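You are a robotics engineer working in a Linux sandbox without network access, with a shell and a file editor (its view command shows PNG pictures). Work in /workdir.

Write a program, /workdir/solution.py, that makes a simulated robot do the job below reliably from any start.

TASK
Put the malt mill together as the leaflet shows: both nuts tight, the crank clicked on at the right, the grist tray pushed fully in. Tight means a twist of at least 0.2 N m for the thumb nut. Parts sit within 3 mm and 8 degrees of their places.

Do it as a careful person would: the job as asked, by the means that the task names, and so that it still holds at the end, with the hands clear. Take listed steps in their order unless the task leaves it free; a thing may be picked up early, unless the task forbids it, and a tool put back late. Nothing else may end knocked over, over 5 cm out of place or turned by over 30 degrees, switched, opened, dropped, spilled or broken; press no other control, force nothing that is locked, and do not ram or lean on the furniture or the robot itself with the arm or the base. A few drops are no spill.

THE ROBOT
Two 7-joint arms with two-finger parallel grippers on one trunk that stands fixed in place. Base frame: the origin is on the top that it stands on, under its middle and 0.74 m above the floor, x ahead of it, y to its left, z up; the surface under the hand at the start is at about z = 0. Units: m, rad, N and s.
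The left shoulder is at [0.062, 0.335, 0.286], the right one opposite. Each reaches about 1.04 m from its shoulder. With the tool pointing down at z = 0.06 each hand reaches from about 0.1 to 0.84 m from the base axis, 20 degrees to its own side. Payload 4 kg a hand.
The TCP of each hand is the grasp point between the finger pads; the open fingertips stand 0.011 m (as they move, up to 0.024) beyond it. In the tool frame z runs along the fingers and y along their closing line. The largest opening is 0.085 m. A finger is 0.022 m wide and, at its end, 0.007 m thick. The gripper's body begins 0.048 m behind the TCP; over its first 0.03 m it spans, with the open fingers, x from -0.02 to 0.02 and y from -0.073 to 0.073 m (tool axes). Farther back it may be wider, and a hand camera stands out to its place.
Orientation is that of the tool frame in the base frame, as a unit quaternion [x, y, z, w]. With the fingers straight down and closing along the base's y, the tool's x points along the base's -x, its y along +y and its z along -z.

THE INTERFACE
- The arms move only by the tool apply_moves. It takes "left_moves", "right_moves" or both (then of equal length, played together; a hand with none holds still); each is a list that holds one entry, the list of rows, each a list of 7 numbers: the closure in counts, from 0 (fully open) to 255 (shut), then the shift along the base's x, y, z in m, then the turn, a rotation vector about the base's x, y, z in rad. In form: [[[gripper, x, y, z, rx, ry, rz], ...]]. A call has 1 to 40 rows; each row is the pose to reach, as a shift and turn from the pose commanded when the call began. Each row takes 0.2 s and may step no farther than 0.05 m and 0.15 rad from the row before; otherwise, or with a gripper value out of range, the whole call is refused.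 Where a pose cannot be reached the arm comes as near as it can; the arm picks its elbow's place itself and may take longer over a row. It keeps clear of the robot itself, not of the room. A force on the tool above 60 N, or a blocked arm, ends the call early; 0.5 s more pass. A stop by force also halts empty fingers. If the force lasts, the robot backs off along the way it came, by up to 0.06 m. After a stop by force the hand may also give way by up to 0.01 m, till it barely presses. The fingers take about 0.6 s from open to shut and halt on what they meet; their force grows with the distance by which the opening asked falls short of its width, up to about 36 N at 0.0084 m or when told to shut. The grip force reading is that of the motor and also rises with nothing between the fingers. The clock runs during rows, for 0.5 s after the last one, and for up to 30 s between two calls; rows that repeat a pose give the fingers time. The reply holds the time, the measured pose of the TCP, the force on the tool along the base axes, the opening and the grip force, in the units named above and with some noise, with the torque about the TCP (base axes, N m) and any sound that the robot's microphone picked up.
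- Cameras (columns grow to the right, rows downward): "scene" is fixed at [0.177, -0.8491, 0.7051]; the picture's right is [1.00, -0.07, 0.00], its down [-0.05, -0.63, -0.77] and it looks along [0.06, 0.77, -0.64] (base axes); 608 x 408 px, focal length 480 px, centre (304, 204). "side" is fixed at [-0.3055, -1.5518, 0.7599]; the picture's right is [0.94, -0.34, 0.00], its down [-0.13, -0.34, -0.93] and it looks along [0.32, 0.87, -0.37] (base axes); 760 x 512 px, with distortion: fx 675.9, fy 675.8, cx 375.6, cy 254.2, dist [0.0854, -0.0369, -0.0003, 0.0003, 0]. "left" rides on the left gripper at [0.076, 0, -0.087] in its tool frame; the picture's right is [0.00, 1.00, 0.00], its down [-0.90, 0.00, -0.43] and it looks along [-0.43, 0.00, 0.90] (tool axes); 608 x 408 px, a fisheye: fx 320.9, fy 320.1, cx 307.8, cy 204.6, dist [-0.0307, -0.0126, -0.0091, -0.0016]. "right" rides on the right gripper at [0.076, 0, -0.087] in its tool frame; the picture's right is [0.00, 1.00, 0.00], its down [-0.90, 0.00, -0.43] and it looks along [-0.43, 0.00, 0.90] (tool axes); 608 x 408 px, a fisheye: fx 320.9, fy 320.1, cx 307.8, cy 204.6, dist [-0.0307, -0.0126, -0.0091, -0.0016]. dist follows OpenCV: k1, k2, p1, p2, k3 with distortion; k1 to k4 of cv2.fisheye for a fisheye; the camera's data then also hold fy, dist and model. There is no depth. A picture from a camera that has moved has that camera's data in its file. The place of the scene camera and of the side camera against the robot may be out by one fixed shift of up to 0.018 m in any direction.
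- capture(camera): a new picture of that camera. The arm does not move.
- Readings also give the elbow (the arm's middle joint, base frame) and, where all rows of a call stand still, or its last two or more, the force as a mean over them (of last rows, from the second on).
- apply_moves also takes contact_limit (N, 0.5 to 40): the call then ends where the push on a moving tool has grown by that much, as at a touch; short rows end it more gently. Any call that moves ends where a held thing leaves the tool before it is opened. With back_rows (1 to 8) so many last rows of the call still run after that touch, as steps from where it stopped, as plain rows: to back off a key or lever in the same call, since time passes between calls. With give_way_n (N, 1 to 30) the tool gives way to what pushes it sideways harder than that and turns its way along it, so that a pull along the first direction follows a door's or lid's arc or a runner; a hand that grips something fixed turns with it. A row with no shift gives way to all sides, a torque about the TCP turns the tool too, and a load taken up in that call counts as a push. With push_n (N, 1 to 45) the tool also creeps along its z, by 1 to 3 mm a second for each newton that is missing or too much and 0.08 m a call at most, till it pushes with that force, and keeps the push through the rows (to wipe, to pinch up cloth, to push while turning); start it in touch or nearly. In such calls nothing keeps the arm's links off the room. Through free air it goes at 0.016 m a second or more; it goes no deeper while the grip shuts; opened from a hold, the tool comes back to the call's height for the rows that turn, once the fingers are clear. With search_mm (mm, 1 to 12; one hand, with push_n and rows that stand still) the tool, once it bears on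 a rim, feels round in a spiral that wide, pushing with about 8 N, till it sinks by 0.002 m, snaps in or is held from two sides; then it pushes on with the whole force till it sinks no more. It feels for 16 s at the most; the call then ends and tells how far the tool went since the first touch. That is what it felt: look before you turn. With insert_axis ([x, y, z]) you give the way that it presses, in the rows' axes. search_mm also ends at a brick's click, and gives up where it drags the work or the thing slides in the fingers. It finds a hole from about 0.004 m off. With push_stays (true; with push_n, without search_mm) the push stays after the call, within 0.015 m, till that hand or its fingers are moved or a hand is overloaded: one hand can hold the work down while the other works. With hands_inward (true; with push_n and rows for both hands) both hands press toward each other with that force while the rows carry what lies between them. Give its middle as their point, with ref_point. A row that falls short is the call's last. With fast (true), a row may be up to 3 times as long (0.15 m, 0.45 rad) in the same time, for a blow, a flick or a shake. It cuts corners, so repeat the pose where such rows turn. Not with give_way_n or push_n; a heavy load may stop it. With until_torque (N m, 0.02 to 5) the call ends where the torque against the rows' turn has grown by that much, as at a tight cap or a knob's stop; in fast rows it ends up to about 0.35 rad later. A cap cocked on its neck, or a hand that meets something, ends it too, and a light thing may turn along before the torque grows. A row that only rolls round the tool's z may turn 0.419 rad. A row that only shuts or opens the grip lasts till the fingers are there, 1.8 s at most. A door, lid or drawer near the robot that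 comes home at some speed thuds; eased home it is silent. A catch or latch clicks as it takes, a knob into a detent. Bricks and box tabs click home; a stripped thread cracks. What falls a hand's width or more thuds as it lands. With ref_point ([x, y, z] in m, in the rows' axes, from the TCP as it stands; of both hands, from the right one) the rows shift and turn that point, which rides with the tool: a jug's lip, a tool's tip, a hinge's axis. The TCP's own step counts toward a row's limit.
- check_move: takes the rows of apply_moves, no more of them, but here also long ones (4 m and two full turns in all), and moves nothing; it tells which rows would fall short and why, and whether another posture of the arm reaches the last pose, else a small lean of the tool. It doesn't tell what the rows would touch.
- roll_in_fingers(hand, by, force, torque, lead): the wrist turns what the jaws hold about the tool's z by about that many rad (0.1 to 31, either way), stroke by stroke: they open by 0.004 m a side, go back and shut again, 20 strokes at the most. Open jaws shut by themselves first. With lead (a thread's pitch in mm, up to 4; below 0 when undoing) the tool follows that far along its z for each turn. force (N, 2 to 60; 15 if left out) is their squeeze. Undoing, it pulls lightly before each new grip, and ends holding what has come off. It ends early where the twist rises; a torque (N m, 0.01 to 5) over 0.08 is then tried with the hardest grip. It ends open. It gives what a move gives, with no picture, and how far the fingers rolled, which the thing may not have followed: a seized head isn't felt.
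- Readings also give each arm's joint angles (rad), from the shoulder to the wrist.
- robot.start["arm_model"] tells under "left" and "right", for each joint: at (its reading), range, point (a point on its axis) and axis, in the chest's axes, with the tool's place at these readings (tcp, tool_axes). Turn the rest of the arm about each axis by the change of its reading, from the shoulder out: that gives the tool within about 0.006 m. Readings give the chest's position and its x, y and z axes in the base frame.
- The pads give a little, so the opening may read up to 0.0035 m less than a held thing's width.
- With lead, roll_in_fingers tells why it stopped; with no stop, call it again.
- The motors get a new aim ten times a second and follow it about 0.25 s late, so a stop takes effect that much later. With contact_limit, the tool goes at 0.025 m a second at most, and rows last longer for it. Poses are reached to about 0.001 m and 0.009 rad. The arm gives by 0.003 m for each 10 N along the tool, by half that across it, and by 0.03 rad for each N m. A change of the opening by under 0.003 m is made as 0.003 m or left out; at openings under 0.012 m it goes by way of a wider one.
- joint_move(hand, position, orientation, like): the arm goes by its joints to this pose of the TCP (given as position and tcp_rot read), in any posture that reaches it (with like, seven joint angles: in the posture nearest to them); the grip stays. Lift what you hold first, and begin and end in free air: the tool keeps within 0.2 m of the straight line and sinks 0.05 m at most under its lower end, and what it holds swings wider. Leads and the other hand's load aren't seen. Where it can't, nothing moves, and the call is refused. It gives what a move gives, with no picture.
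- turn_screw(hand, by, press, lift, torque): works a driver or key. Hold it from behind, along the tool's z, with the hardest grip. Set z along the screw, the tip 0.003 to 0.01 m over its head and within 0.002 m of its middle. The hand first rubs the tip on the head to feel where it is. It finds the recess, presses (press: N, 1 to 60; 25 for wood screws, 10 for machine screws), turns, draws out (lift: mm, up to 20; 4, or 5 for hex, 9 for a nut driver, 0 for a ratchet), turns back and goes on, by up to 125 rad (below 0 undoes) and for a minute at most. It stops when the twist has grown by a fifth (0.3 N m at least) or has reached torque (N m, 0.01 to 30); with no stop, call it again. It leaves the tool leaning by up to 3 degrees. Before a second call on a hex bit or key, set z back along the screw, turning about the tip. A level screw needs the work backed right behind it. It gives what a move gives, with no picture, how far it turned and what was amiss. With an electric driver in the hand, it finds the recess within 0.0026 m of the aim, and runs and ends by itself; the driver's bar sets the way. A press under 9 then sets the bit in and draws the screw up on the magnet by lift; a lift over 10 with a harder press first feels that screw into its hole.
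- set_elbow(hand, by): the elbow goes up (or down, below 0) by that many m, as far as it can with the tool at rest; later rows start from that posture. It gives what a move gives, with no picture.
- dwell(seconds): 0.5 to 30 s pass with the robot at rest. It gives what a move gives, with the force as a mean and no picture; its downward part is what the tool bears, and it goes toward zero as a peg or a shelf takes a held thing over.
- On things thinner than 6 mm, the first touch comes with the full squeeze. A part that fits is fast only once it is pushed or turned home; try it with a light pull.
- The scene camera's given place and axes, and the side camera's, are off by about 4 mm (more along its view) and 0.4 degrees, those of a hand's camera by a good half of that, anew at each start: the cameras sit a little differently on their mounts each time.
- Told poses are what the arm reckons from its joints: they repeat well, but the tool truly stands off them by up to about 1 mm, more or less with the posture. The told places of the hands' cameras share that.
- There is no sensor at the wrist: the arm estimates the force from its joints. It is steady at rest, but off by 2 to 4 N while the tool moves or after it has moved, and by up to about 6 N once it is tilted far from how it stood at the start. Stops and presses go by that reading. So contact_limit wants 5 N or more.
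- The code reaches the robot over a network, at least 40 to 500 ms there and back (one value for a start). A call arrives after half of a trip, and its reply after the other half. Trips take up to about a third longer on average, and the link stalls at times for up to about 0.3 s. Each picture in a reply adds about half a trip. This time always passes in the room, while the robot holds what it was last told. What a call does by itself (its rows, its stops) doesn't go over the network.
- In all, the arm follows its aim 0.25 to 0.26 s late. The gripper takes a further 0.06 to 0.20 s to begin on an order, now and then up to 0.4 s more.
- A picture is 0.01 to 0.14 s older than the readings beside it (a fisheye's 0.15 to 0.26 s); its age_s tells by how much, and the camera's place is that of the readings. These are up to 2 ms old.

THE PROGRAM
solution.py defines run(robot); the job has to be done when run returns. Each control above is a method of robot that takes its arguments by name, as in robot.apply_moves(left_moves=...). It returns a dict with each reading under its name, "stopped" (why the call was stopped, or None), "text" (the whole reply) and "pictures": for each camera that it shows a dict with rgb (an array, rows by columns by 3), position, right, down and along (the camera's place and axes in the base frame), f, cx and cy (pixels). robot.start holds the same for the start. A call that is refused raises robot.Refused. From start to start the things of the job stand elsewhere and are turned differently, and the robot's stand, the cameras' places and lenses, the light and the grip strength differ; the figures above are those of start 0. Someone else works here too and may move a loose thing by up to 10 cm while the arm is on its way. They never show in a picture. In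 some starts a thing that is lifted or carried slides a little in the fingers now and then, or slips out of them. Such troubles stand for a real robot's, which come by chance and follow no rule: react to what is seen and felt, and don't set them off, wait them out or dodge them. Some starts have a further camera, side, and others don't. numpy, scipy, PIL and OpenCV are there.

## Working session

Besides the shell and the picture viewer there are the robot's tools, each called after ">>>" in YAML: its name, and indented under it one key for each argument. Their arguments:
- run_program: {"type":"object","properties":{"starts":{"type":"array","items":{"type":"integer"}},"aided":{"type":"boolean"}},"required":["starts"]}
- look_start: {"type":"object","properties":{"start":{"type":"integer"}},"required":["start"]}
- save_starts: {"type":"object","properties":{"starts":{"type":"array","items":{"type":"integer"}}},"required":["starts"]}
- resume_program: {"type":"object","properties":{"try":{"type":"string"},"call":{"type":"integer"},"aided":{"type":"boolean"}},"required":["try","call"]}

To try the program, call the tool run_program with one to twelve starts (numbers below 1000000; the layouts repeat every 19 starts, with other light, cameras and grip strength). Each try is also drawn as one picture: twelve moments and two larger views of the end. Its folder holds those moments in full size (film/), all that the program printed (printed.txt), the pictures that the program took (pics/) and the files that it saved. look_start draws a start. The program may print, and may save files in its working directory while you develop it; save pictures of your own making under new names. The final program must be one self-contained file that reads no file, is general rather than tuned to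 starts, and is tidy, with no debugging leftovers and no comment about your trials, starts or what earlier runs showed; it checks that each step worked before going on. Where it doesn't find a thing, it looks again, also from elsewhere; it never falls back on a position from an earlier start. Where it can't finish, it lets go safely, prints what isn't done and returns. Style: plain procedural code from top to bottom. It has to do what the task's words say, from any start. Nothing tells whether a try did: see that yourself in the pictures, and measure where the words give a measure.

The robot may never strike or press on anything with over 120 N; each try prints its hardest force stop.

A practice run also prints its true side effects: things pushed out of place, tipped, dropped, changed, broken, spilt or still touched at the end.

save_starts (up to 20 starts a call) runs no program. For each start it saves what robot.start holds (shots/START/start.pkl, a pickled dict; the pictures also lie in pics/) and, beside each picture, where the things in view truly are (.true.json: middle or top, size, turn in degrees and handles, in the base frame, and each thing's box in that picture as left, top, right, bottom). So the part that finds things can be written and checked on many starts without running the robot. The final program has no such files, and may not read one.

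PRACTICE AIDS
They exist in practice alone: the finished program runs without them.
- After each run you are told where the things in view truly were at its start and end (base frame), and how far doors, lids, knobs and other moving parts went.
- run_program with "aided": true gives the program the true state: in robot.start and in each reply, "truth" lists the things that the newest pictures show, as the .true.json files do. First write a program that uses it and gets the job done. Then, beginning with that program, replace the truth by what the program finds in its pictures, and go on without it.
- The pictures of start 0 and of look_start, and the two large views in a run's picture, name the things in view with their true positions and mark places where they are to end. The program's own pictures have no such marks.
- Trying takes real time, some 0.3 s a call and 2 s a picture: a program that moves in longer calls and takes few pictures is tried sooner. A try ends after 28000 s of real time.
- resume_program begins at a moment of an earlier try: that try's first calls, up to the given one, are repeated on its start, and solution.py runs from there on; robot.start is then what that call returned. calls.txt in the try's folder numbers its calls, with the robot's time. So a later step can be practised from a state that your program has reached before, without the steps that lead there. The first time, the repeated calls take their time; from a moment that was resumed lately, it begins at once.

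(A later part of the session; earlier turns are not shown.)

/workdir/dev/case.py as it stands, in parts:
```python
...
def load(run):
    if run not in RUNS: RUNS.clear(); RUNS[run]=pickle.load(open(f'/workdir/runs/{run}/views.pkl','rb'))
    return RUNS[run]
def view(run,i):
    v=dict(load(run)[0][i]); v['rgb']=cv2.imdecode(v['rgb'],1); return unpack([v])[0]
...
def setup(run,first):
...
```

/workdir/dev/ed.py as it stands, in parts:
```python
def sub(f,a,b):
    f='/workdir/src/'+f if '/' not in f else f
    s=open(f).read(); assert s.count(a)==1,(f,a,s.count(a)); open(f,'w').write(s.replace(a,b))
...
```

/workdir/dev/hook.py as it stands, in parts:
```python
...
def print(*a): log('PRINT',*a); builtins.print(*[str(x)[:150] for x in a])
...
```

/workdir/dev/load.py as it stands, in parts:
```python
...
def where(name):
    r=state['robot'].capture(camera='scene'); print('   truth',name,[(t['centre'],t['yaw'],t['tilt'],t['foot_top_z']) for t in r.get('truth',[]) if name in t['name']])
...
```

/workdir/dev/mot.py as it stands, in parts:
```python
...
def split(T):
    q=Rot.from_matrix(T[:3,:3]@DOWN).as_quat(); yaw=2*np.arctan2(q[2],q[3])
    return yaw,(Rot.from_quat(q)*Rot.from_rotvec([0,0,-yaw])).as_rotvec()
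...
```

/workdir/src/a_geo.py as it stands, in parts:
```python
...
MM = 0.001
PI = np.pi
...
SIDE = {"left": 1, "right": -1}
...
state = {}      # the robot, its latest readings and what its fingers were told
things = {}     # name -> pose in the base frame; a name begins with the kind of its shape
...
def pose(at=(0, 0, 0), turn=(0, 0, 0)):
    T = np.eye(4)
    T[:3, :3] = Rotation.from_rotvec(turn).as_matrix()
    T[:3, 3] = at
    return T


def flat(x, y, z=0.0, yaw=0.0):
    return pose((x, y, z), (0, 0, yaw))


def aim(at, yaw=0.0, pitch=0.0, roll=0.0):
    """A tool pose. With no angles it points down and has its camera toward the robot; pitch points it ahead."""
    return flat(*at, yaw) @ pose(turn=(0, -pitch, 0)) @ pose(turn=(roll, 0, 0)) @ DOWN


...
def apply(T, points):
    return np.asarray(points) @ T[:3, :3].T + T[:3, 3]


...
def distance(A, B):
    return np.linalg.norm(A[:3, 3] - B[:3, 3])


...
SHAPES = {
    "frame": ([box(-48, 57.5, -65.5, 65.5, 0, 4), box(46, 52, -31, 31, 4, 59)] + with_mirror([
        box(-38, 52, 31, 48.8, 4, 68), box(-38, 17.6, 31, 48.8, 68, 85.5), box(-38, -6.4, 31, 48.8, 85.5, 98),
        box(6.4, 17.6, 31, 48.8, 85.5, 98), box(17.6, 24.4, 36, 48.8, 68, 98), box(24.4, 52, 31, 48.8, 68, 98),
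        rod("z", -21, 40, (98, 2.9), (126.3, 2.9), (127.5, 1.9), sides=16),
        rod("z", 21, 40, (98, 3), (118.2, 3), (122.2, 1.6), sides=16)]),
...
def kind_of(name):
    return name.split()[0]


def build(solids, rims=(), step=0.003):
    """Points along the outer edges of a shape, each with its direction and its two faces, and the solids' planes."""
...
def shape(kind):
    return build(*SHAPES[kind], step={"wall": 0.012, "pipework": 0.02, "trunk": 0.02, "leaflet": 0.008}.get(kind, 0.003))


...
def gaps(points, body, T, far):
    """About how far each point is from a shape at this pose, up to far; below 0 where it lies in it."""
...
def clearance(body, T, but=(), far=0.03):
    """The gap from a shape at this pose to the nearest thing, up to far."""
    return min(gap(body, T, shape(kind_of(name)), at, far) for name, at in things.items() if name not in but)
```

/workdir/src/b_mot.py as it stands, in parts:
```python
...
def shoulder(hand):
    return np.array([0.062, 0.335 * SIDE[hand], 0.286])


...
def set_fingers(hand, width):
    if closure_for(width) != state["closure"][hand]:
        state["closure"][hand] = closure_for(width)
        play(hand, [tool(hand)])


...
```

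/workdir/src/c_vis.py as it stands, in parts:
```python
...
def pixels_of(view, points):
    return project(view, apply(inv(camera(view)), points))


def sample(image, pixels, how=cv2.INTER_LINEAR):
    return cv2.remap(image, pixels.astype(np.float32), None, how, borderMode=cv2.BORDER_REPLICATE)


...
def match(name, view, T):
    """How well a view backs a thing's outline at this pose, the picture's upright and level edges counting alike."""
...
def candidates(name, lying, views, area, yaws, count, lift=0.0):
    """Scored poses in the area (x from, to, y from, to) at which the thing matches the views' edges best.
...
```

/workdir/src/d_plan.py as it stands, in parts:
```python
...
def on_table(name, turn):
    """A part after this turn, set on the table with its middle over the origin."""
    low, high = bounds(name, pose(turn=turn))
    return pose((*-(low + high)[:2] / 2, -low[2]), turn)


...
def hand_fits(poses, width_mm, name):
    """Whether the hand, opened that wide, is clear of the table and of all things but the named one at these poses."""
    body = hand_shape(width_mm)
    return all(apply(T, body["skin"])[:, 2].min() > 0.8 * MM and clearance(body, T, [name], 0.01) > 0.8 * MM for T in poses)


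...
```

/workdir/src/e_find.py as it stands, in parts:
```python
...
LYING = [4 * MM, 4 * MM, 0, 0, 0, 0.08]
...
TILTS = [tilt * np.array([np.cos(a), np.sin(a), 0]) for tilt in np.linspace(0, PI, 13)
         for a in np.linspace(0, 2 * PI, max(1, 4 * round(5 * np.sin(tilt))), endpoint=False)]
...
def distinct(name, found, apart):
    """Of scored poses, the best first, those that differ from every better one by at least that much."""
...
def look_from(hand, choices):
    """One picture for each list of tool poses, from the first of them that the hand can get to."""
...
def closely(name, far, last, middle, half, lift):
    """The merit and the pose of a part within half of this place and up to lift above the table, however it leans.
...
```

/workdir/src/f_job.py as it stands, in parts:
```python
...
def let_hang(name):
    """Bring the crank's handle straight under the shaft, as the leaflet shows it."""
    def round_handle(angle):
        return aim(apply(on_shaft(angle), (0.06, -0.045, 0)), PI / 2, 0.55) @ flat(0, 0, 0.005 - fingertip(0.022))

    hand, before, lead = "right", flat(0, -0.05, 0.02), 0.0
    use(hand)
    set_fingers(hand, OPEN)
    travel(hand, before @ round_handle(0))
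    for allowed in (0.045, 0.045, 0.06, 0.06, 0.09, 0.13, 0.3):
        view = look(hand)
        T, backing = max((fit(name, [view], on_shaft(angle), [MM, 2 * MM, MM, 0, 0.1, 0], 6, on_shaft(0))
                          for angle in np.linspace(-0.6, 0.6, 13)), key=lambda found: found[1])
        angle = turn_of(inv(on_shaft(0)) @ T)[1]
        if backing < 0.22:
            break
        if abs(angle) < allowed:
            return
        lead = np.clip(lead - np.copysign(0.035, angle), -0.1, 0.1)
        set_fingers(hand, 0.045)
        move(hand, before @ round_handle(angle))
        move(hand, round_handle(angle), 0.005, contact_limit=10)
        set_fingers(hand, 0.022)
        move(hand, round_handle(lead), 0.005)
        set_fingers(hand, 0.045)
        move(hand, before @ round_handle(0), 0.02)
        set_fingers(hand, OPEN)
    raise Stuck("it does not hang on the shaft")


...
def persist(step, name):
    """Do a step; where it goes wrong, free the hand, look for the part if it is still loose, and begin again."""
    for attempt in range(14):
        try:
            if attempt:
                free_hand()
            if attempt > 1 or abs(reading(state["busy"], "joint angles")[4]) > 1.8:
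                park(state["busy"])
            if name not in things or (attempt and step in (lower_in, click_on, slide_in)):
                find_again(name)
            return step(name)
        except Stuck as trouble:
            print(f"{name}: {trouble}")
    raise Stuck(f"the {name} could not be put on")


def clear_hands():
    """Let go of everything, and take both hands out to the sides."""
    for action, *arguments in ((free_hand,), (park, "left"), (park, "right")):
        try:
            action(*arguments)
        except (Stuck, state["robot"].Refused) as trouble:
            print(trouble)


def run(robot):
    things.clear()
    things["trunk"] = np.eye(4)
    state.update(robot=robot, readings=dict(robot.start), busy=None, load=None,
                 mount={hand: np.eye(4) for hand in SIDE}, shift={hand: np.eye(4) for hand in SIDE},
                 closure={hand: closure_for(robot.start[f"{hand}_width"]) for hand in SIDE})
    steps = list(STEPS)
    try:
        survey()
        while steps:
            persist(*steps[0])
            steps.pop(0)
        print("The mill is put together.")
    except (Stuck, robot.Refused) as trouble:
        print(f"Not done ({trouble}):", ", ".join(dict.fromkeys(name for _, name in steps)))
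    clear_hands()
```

```bash
cd /workdir; cat > dev/margins.py <<'E'
import re,glob,sys,collections
import numpy as np
R=collections.defaultdict(list)
for f in sorted(sum((glob.glob(f'runs/{r}_start*/log.txt') for r in sys.argv[1:]),[])):
    L=open(f).read().split('\n'); step=None; ctx=None; hang=collections.defaultdict(float)
    for i,l in enumerate(L):
        m=re.match(r'persist \S+ (\w+)',l)
        if m: step=m[1]; ctx=step
        m=re.match(r'  (\w+) t',l)
        if m: ctx=m[1]
        m=re.match(r'    fit (\w+)( \d)? v\[(\d+)\] ([bm])(-?[\d.]+)',l)
        if m:
            if step=='let_hang' and m[1]=='crank': hang[m[3]]=max(hang[m[3]],float(m[5]))
            else: R[ctx,m[1]].append((float(m[5]),f[5:17]))
    for v in hang.values(): R['hang','crank'].append((v,f[5:17]))
for k,v in sorted(R.items(),key=lambda x:str(x[0])):
    v.sort(); print(k,len(v),'med',np.median([x for x,_ in v]).round(2),[(x,n[-3:]) for x,n in v[:4]])
E
python3 dev/margins.py 031 032
cat src/*.py > /tmp/all.py; python3 - <<'E'
import ast,collections
src=open('/tmp/all.py').read(); t=ast.parse(src)
loads=collections.Counter(n.id for n in ast.walk(t) if isinstance(n,ast.Name) and isinstance(n.ctx,ast.Load))
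for n in t.body:
    names=[n.name] if isinstance(n,(ast.FunctionDef,ast.ClassDef)) else [x.id for tt in getattr(n,'targets',[]) for x in ast.walk(tt) if isinstance(x,ast.Name)] if isinstance(n,ast.Assign) else [a.asname or a.name for a in n.names] if isinstance(n,(ast.Import,ast.ImportFrom)) else []
    for x in names:
        if not loads[x]: print('unused global',x)
for f in ast.walk(t):
    if isinstance(f,ast.FunctionDef):
        ld={n.id for n in ast.walk(f) if isinstance(n,ast.Name) and isinstance(n.ctx,ast.Load)}
        st={n.id for n in ast.walk(f) if isinstance(n,ast.Name) and isinstance(n.ctx,ast.Store)}|{a.arg for a in f.args.args}
        if st-ld-{'_'}: print(f.name,'unused',st-ld-{'_'})
print(collections.Counter(len(l)//5*5 for l in src.split('\n') if len(l)>118))
E
```

```text
('bring', 'cap') 50 med 0.7 [(0.5, '161'), (0.56, '145'), (0.57, '149'), (0.58, '154')]
('bring', 'crank') 30 med 0.46 [(0.31, '152'), (0.35, '140'), (0.36, '139'), (0.36, '148')]
('bring', 'frame') 270 med 0.52 [(0.0, '138'), (0.0, '139'), (0.0, '141'), (0.0, '141')]
('bring', 'guard') 24 med 0.48 [(0.39, '140'), (0.39, '142'), (0.4, '149'), (0.44, '142')]
('bring', 'hopper') 24 med 0.71 [(0.54, '140'), (0.6, '138'), (0.61, '147'), (0.62, '147')]
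('bring', 'nut') 50 med 0.62 [(0.37, '149'), (0.38, '161'), (0.43, '149'), (0.44, '149')]
('bring', 'plate') 31 med 0.6 [(0.15, '144'), (0.32, '144'), (0.37, '144'), (0.37, '144')]
('bring', 'roller') 24 med 0.52 [(0.43, '138'), (0.44, '159'), (0.48, '142'), (0.48, '144')]
('bring', 'tray') 37 med 0.46 [(0.35, '149'), (0.35, '159'), (0.36, '149'), (0.36, '149')]
('check_seat', 'cap') 46 med 0.63 [(0.5, '159'), (0.52, '158'), (0.55, '161'), (0.56, '157')]
('check_seat', 'frame') 254 med 0.54 [(0.41, '140'), (0.42, '159'), (0.43, '160'), (0.43, '160')]
('check_seat', 'guard') 23 med 0.42 [(0.32, '153'), (0.33, '160'), (0.37, '154'), (0.38, '140')]
('check_seat', 'hopper') 23 med 0.71 [(0.59, '160'), (0.61, '155'), (0.65, '140'), (0.66, '157')]
('check_seat', 'nut') 93 med 0.59 [(0.35, '149'), (0.36, '161'), (0.46, '160'), (0.47, '140')]
('check_seat', 'plate') 23 med 0.73 [(0.6, '155'), (0.63, '148'), (0.67, '153'), (0.67, '156')]
('check_seat', 'roller') 23 med 0.5 [(0.44, '156'), (0.44, '159'), (0.46, '138'), (0.46, '155')]
('check_seat', 'tray') 23 med 0.61 [(0.52, '140'), (0.52, '143'), (0.53, '155'), (0.53, '159')]
('hang', 'crank') 48 med 0.36 [(0.26, '155'), (0.27, '155'), (0.28, '155'), (0.28, '155')]
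('pick', 'cap') 53 med 0.72 [(0.56, '161'), (0.61, '155'), (0.61, '159'), (0.62, '157')]
('pick', 'crank') 27 med 0.46 [(0.4, '140'), (0.41, '160'), (0.42, '161'), (0.43, '149')]
('pick', 'guard') 25 med 0.5 [(0.37, '160'), (0.43, '150'), (0.43, '153'), (0.44, '154')]
('pick', 'hopper') 24 med 0.62 [(0.54, '161'), (0.55, '140'), (0.56, '155'), (0.57, '139')]
('pick', 'nut') 58 med 0.68 [(0.42, '149'), (0.45, '149'), (0.46, '149'), (0.5, '149')]
('pick', 'plate') 32 med 0.65 [(0.23, '144'), (0.27, '144'), (0.29, '144'), (0.35, '144')]
('pick', 'roller') 28 med 0.39 [(0.28, '160'), (0.32, '153'), (0.33, '148'), (0.35, '155')]
('pick', 'tray') 36 med 0.56 [(0.34, '149'), (0.49, '152'), (0.49, '153'), (0.5, '139')]
('tighten', 'nut') 46 med 0.6 [(0.5, '140'), (0.51, '140'), (0.52, '159'), (0.56, '155')]
unused global run
Counter({120: 17, 115: 12, 125: 5, 130: 1})
```

```bash
cd /workdir; for k in 032_start155 032_start157 032_start161; do awk '/persist.*let_hang/{f=1} /persist.*slide_in/{f=0} f' runs/$k/log.txt | python3 -c "
import sys,re,collections
D=collections.defaultdict(list)
for l in sys.stdin:
    m=re.match(r'    fit crank v\[(\d+)\] b([\d.]+) d(\S+) r\(\S+,(\S+),',l)
    if m: D[m[1]].append((float(m[2]),float(m[4])))
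for k,v in D.items():
    i=max(range(13),key=lambda i:v[i][0]); print('$k',k,[b for b,_ in v],'angle',round((i-6)*5.73+v[i][1],1))
"; done; cat dev/vw.py
```

```text
032_start155 63 [0.09, 0.11, 0.06, 0.15, 0.15, 0.11, 0.27, 0.26, 0.12, 0.14, 0.17, 0.15, 0.09] angle 5.2
032_start155 64 [0.1, 0.1, 0.07, 0.16, 0.16, 0.11, 0.13, 0.26, 0.26, 0.11, 0.14, 0.12, 0.1] angle 5.2
032_start155 65 [0.07, 0.09, 0.09, 0.14, 0.11, 0.09, 0.28, 0.28, 0.09, 0.16, 0.13, 0.15, 0.09] angle 3.4
032_start155 66 [0.08, 0.11, 0.15, 0.15, 0.1, 0.14, 0.28, 0.27, 0.11, 0.15, 0.17, 0.1, 0.08] angle 0.4
032_start157 42 [0.11, 0.09, 0.1, 0.17, 0.12, 0.14, 0.12, 0.33, 0.32, 0.21, 0.18, 0.16, 0.12] angle 5.6
032_start157 43 [0.11, 0.12, 0.16, 0.13, 0.15, 0.32, 0.3, 0.31, 0.13, 0.21, 0.22, 0.12, 0.11] angle -0.7
032_start161 72 [0.08, 0.08, 0.15, 0.12, 0.12, 0.32, 0.32, 0.32, 0.1, 0.2, 0.17, 0.09, 0.08] angle -0.7
# vw.py run name ids... : views with their logged fits of that thing
exec(open('/workdir/dev/case.py').read().split("if __name__")[0])
run,name=sys.argv[1:3]; ims=[]; half=int(os.environ.get('H',100))
for i in sys.argv[3:]:
    v=view(run,int(i)); restore(v); fs=[f for f in v['fits'] if f[0]==name]
    T=fs[-1][2] if fs else things.get(name,things['frame'])
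    im=crops([v],[(name,T)] if fs and not os.environ.get('NO') else [],middle_of(name,T),half,2)[:,:4*half]
    ims.append(cv2.putText(im.copy(),i,(5,20),0,0.7,(255,255,255),2))
n=max(1,1200//(4*half)); ims+=[ims[0]*0]*(-len(ims)%n)
cv2.imwrite('/workdir/pics/v.png',np.vstack([np.hstack(ims[i:i+n]) for i in range(0,len(ims),n)]))
```

```bash
cd /workdir; H=150 python3 dev/vw.py 032_start155 crank 63 66 2>&1 | tail -3; cat dev/case.py | head -40
```

```text
# offline replay of closely() cases.  usage: case.py run [first close view id ...]
exec(open('/workdir/dev/load.py').read())
import sys,warnings,os
def m0(v): return '('+','.join(f'{x/MM:.0f}' for x in v)+')'
def tilt(T): return round(np.degrees(np.arccos(np.clip(T[2,2],-1,1))))
def middle_of(name,T): b=shape(kind_of(name)); return apply(T,(b['low']+b['high'])/2)
RUNS={}
def load(run):
    if run not in RUNS: RUNS.clear(); RUNS[run]=pickle.load(open(f'/workdir/runs/{run}/views.pkl','rb'))
    return RUNS[run]
def view(run,i):
    v=dict(load(run)[0][i]); v['rgb']=cv2.imdecode(v['rgb'],1); return unpack([v])[0]
def restore(v): things.clear(); things.update(v['things']); state['mount']=v['mount']; state['laid out']=next(iter(RUNS.values()))[0][12]['things']
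def far_views(run,ids):
    first=[view(run,i) for i in range(6)]; out=[]
    for i in ids:
        v=view(run,i); b=min(first,key=lambda w:np.abs(w['tool']-v['tool']).sum())
        if np.abs(b['tool']-v['tool']).max()<0.02: note_changes(v,b)
        out.append(v)
    return out
def setup(run,first):
    global look_round
    c=next(c for c in load(run)[2] if c['close'][:1]==[first])
    close=[view(run,i) for i in c['close']]; restore(close[0]); far=far_views(run,c['far'])
    if c['name'] in state['laid out']:
        first=box(*((bounds(c['name'],state['laid out'][c['name']])/MM+[[-5],[5]]).T.ravel()))
        for v in far: cv2.fillConvexPoly(v['fresh'],cv2.convexHull(pixels_of(v,first).round().astype(np.int32)),1)
    look_round=lambda *a:close
    return c,close,far
def place_of(c):
    mid,half,lift=c['place']
    return (mid,half,lift) if lift<0.1 else (mid,half,max(bounds(k,things[k])[1,2] for k in ('frame','hopper') if k in things))
def crops(close,items,at,half=110,scale=2):
    ims=[]
    for v in close:
        im=draw(v,items,scale,0.8)[::-1,::-1]; u,w=(pixels_of(v,np.array(at))*scale).round().astype(int); h=half*scale
        ims.append(cv2.copyMakeBorder(im,900,900,900,900,0)[w+900-h:w+900+h,u+900-h:u+900+h])
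    return np.hstack(ims+[ims[0]*0]*(3-len(ims)))
if __name__=='__main__':
    ims=[]
```

View /workdir/pics/v.png

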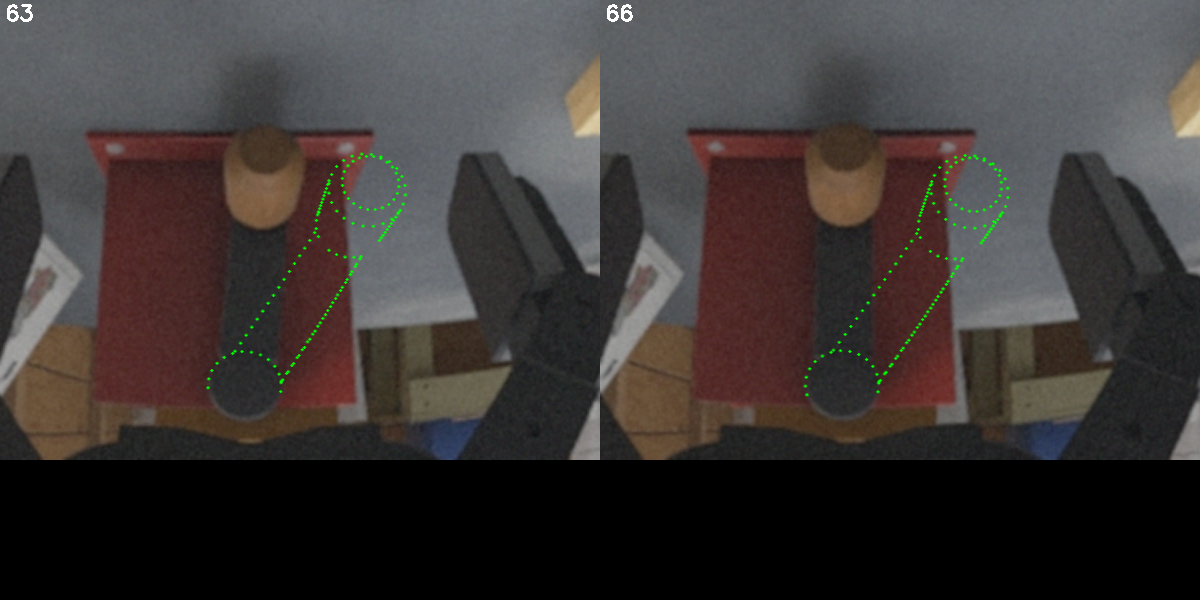

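```bash
cd /workdir; cp -r src src_v5; cat dev/ed.py; awk 'length>120{print FILENAME":"FNR": "length": "$0}' src/*.py
```

```text
def sub(f,a,b):
    f='/workdir/src/'+f if '/' not in f else f
    s=open(f).read(); assert s.count(a)==1,(f,a,s.count(a)); open(f,'w').write(s.replace(a,b))
def subdef(f,name,new):
    import re
    f='/workdir/src/'+f
    s=open(f).read(); m=re.search(rf'^def {name}\(.*?(?=^\S|\Z)',s,re.S|re.M) if 0 else None
    i=s.index(f'\ndef {name}(')+1; lines=s[i:].split('\n'); n=1
    while n<len(lines) and (not lines[n] or lines[n][0]==' '): n+=1
    while not lines[n-1]: n-=1
    open(f,'w').write(s[:i]+new.strip('\n')+'\n'+'\n'.join(lines[n:]))
src/a_geo.py:193: 121:     return build(*SHAPES[kind], step={"wall": 0.012, "pipework": 0.02, "trunk": 0.02, "leaflet": 0.008}.get(kind, 0.003))
src/c_vis.py:49: 122:         behind |= np.where(slope < 0, crossing, 0).max(1).clip(0) < np.where(slope >= 0, crossing, 1).min(1).clip(None, 1)
src/c_vis.py:62: 122:     """Which of these points the view shows, with neither the fingers nor a thing other than the named one before them."""
src/c_vis.py:96: 125:     weight = ((here >= before) & (here > after) & (here > 2.5)) * here / (here + 10) * sample(view["fresh"], across[:, 2:-2])
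src/c_vis.py:199: 123:     """Mark as fresh only those pixels of the views that do not lie on the edge of a known thing, but for the named one."""
src/c_vis.py:205: 122:             cv2.polylines(view["fresh"], pixels_of(view, apply(things[name], ends)).round().astype(np.int32), False, 0, 3)
src/d_plan.py:10: 133:     "roller": [((0, y, 0), (np.cos(a), 0, np.sin(a)), 34, 20, 9, abs(a) + abs(y) / 40) for y in (0, 20, -20) for a in (0, 0.4, -0.4)]
src/d_plan.py:87: 124:     return all(apply(T, body["skin"])[:, 2].min() > 0.8 * MM and clearance(body, T, [name], 0.01) > 0.8 * MM for T in poses)
src/e_find.py:46: 127:         touches += [points[gaps(points, shape(kind_of(other)), at, near) < near], corners[gaps(corners, body, T, near) < near]]
src/e_find.py:103: 123:     hand = min(SIDE, key=lambda hand: abs(np.hypot(*(point - shoulder(hand))[:2]) - 0.42) - 0.06 * (hand == state["busy"]))
src/e_find.py:162: 127:         close = look_from(hand, [[things["frame"] @ flat(0, 0, 0, SIDE[hand] * yaw) @ aim((0.014, 0, z)) for z in (0.175, 0.2)]
src/e_find.py:223: 128:     found = candidates(name, level + [on_table(name, turn) for turn in TILTS], views, area, np.arange(0, 2 * PI, 0.14), 1, lift)
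src/e_find.py:224: 123:     leaning = lying[:3] + [T for _, T in found[:len(level)] + list(islice(distinct(name, found[len(level):], 4 * MM), 24))]
src/e_find.py:233: 125:     finalists += [(T, LYING) for other, T in state["laid out"].items() if other == name and distance(T, pose(middle)) < 0.05]
src/e_find.py:244: 123:     """The likeliest few places of a part on the table, and the mill: each as its middle, half its width and its height."""
src/f_job.py:10: 122:     """Go slowly to a pose and beyond it along a direction, till the tool meets something; returns how far it is short."""
src/f_job.py:148: 124:     set_fingers(hand, MM * next((mm for mm in range(load["open"], least, -2) if hand_fits(poses, mm, load["name"])), least))
```

```bash
cd /workdir; cat > /tmp/e.py <<'E'
exec(open('/workdir/dev/ed.py').read())
sub('a_geo.py','''    return build(*SHAPES[kind], step={"wall": 0.012, "pipework": 0.02, "trunk": 0.02, "leaflet": 0.008}.get(kind, 0.003))''',
'''    coarse = {"wall": 0.012, "pipework": 0.02, "trunk": 0.02, "leaflet": 0.008}
    return build(*SHAPES[kind], step=coarse.get(kind, 0.003))''')
sub('c_vis.py','''        behind |= np.where(slope < 0, crossing, 0).max(1).clip(0) < np.where(slope >= 0, crossing, 1).min(1).clip(None, 1)''',
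'''        enters, leaves = np.where(slope < 0, crossing, 0).max(1), np.where(slope >= 0, crossing, 1).min(1)
        behind |= enters.clip(0) < leaves.clip(None, 1)''')
sub('c_vis.py','"""Which of these points the view shows, with neither the fingers nor a thing other than the named one before them."""',
 '"""Which of these points the view shows, with neither the fingers nor any but the named thing before them."""')
sub('c_vis.py','''    weight = ((here >= before) & (here > after) & (here > 2.5)) * here / (here + 10) * sample(view["fresh"], across[:, 2:-2])''',
'''    peak = (here >= before) & (here > after) & (here > 2.5)
    weight = peak * here / (here + 10) * sample(view["fresh"], across[:, 2:-2])''')
sub('c_vis.py','"""Mark as fresh only those pixels of the views that do not lie on the edge of a known thing, but for the named one."""',
 '"""Mark as fresh only those pixels of the views that lie on no edge of a known thing, but for the named one."""')
sub('c_vis.py','''            cv2.polylines(view["fresh"], pixels_of(view, apply(things[name], ends)).round().astype(np.int32), False, 0, 3)''',
'''            strokes = pixels_of(view, apply(things[name], ends)).round().astype(np.int32)
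            cv2.polylines(view["fresh"], strokes, False, 0, 3)''')
sub('d_plan.py','''abs(a) + abs(y) / 40) for y in (0, 20, -20) for a in (0, 0.4, -0.4)]
              + [((0, y, 0), X, 12, 20, 6, 2) for y in (42, -43)],''','''abs(a) + abs(y) / 40)
               for y in (0, 20, -20) for a in (0, 0.4, -0.4)] + [((0, y, 0), X, 12, 20, 6, 2) for y in (42, -43)],''')
sub('d_plan.py','''    return all(apply(T, body["skin"])[:, 2].min() > 0.8 * MM and clearance(body, T, [name], 0.01) > 0.8 * MM for T in poses)''',
'''    return all(apply(T, body["skin"])[:, 2].min() > 0.8 * MM and clearance(body, T, [name], 0.01) > 0.8 * MM
               for T in poses)''')
sub('e_find.py','''        touches += [points[gaps(points, shape(kind_of(other)), at, near) < near], corners[gaps(corners, body, T, near) < near]]''',
'''        touches += [points[gaps(points, shape(kind_of(other)), at, near) < near],
                    corners[gaps(corners, body, T, near) < near]]''')
sub('e_find.py','''    hand = min(SIDE, key=lambda hand: abs(np.hypot(*(point - shoulder(hand))[:2]) - 0.42) - 0.06 * (hand == state["busy"]))
''','''    def unhandy(hand):
        return abs(np.hypot(*(point - shoulder(hand))[:2]) - 0.42) - 0.06 * (hand == state["busy"])

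    hand = min(SIDE, key=unhandy)
''')
sub('e_find.py','''        close = look_from(hand, [[things["frame"] @ flat(0, 0, 0, SIDE[hand] * yaw) @ aim((0.014, 0, z)) for z in (0.175, 0.2)]
                                 for yaw in (0, 2.1, 4.2)])''','''        close = look_from(hand, [[things["frame"] @ flat(0, 0, 0, SIDE[hand] * yaw) @ aim((0.014, 0, z))
                                  for z in (0.175, 0.2)] for yaw in (0, 2.1, 4.2)])''')
sub('e_find.py','''    found = candidates(name, level + [on_table(name, turn) for turn in TILTS], views, area, np.arange(0, 2 * PI, 0.14), 1, lift)
    leaning = lying[:3] + [T for _, T in found[:len(level)] + list(islice(distinct(name, found[len(level):], 4 * MM), 24))]
''','''    tilted = [on_table(name, turn) for turn in TILTS]
    found = candidates(name, level + tilted, views, area, np.arange(0, 2 * PI, 0.14), 1, lift)
    found[len(level):] = islice(distinct(name, found[len(level):], 4 * MM), 24)
    leaning = lying[:3] + [T for _, T in found]
''')
sub('e_find.py','''    finalists += [(T, LYING) for other, T in state["laid out"].items() if other == name and distance(T, pose(middle)) < 0.05]
''','''    if name in state["laid out"] and distance(state["laid out"][name], pose(middle)) < 0.05:
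        finalists.append((state["laid out"][name], LYING))
''')
sub('e_find.py','"""The likeliest few places of a part on the table, and the mill: each as its middle, half its width and its height."""',
 '"""The likeliest places of a part on the table, and the mill: each as its middle, half its width and its height."""')
sub('f_job.py','"""Go slowly to a pose and beyond it along a direction, till the tool meets something; returns how far it is short."""',
 '"""Go slowly to a pose and beyond it along a direction, till the tool meets something; returns how far short."""')
sub('f_job.py','''    set_fingers(hand, MM * next((mm for mm in range(load["open"], least, -2) if hand_fits(poses, mm, load["name"])), least))
''','''    fitting = (mm for mm in range(load["open"], least, -2) if hand_fits(poses, mm, load["name"]))
    set_fingers(hand, next(fitting, least) * MM)
''')
sub('f_job.py','if backing < 0.22:','if backing < 0.18:')
sub('f_job.py','busy=None','busy="right"')
sub('f_job.py','''        except Stuck as trouble:
            print(f"{name}: {trouble}")''','''        except (Stuck, state["robot"].Refused) as trouble:
            print(f"{name}: {trouble}")''')
E
python3 /tmp/e.py; awk 'length>120{print FILENAME":"FNR": "length": "$0}' src/*.py; cat src/*.py > solution.py; python3 -m py_compile solution.py; wc -l solution.py; grep -n "open(\|pickle\|truth\|exec(" solution.py; sed -n 1,30p dev/cases.py
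```

```text
1562 solution.py
# replays all closely() cases of some runs and judges them against the truth
exec(open('/workdir/dev/case.py').read().split("if __name__")[0])
part,of=int(sys.argv[1]),int(sys.argv[2]); n=0; seen=set()
for run in sys.argv[3:]:
    for c in load(run)[2]:
        if not c['close']: continue
        name=c['name']; mid,half,lift=c['place']; th=load(run)[0][c['close'][0]]['things']
        tr=[t for t in c['truth'] if all(np.linalg.norm(middle_of(o,T)-t[0])>0.008 for o,T in th.items() if kind_of(o)==kind_of(name))][-1:]
        inside=tr and np.abs(np.array(tr[0][0])-mid)[:2].max()<half+0.003 and (lift>0.1 or tr[0][0][2]<0.07)
        key=(run,name,m0(np.round(mid,2)),half,str(tr))
        if key in seen or (not inside and os.environ.get('ONLY')): continue
        seen.add(key); n+=1
        if n%of!=part: continue
        c,close,far=setup(run,c['close'][0]); t0=time.time(); m,T=closely(name,far,c.get('last'),*place_of(c))
        ok=T is not None and tr and np.linalg.norm(middle_of(name,T)-tr[0][0])<0.005
        print(run[4:],c['close'][0],name,'mill' if lift>0.1 else '',f'{m:.2f}','ok' if ok else ('WRONG' if inside else 'absent'),*([] if ok or not inside or T is None else (m0(middle_of(name,T)),tilt(T),'truth',m0(tr[0][0]),tr[0][2])),flush=True)
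```

```bash
cd /workdir; cat > /tmp/t.py <<'E'
exec(open('/workdir/dev/case.py').read().split("if __name__")[0])
for run in sys.argv[1:]:
    for c in list(load(run)[2])[:2]:
        if not c['close']: continue
        c,close,far=setup(run,c['close'][0]); m,T=closely(c['name'],far,c.get('last'),*c['place'])
        print(run,c['name'],round(m,3),round(c['result'][0],3),np.abs(T-c['result'][1]).max().round(4),flush=True)
E
for r in 032_start155 032_start161 032_start153 032_start159; do python3 /tmp/t.py $r & done; wait
```

```text
032_start155 cap 1 0.666 0.666 0.0
032_start161 plate 0.46 0.46 0.0
032_start153 tray 0.608 0.608 0.0
032_start159 tray 0.47 0.47 0.0
032_start155 cap 1 0.657 0.657 0.0
032_start161 cap 1 0.577 0.577 0.0
```

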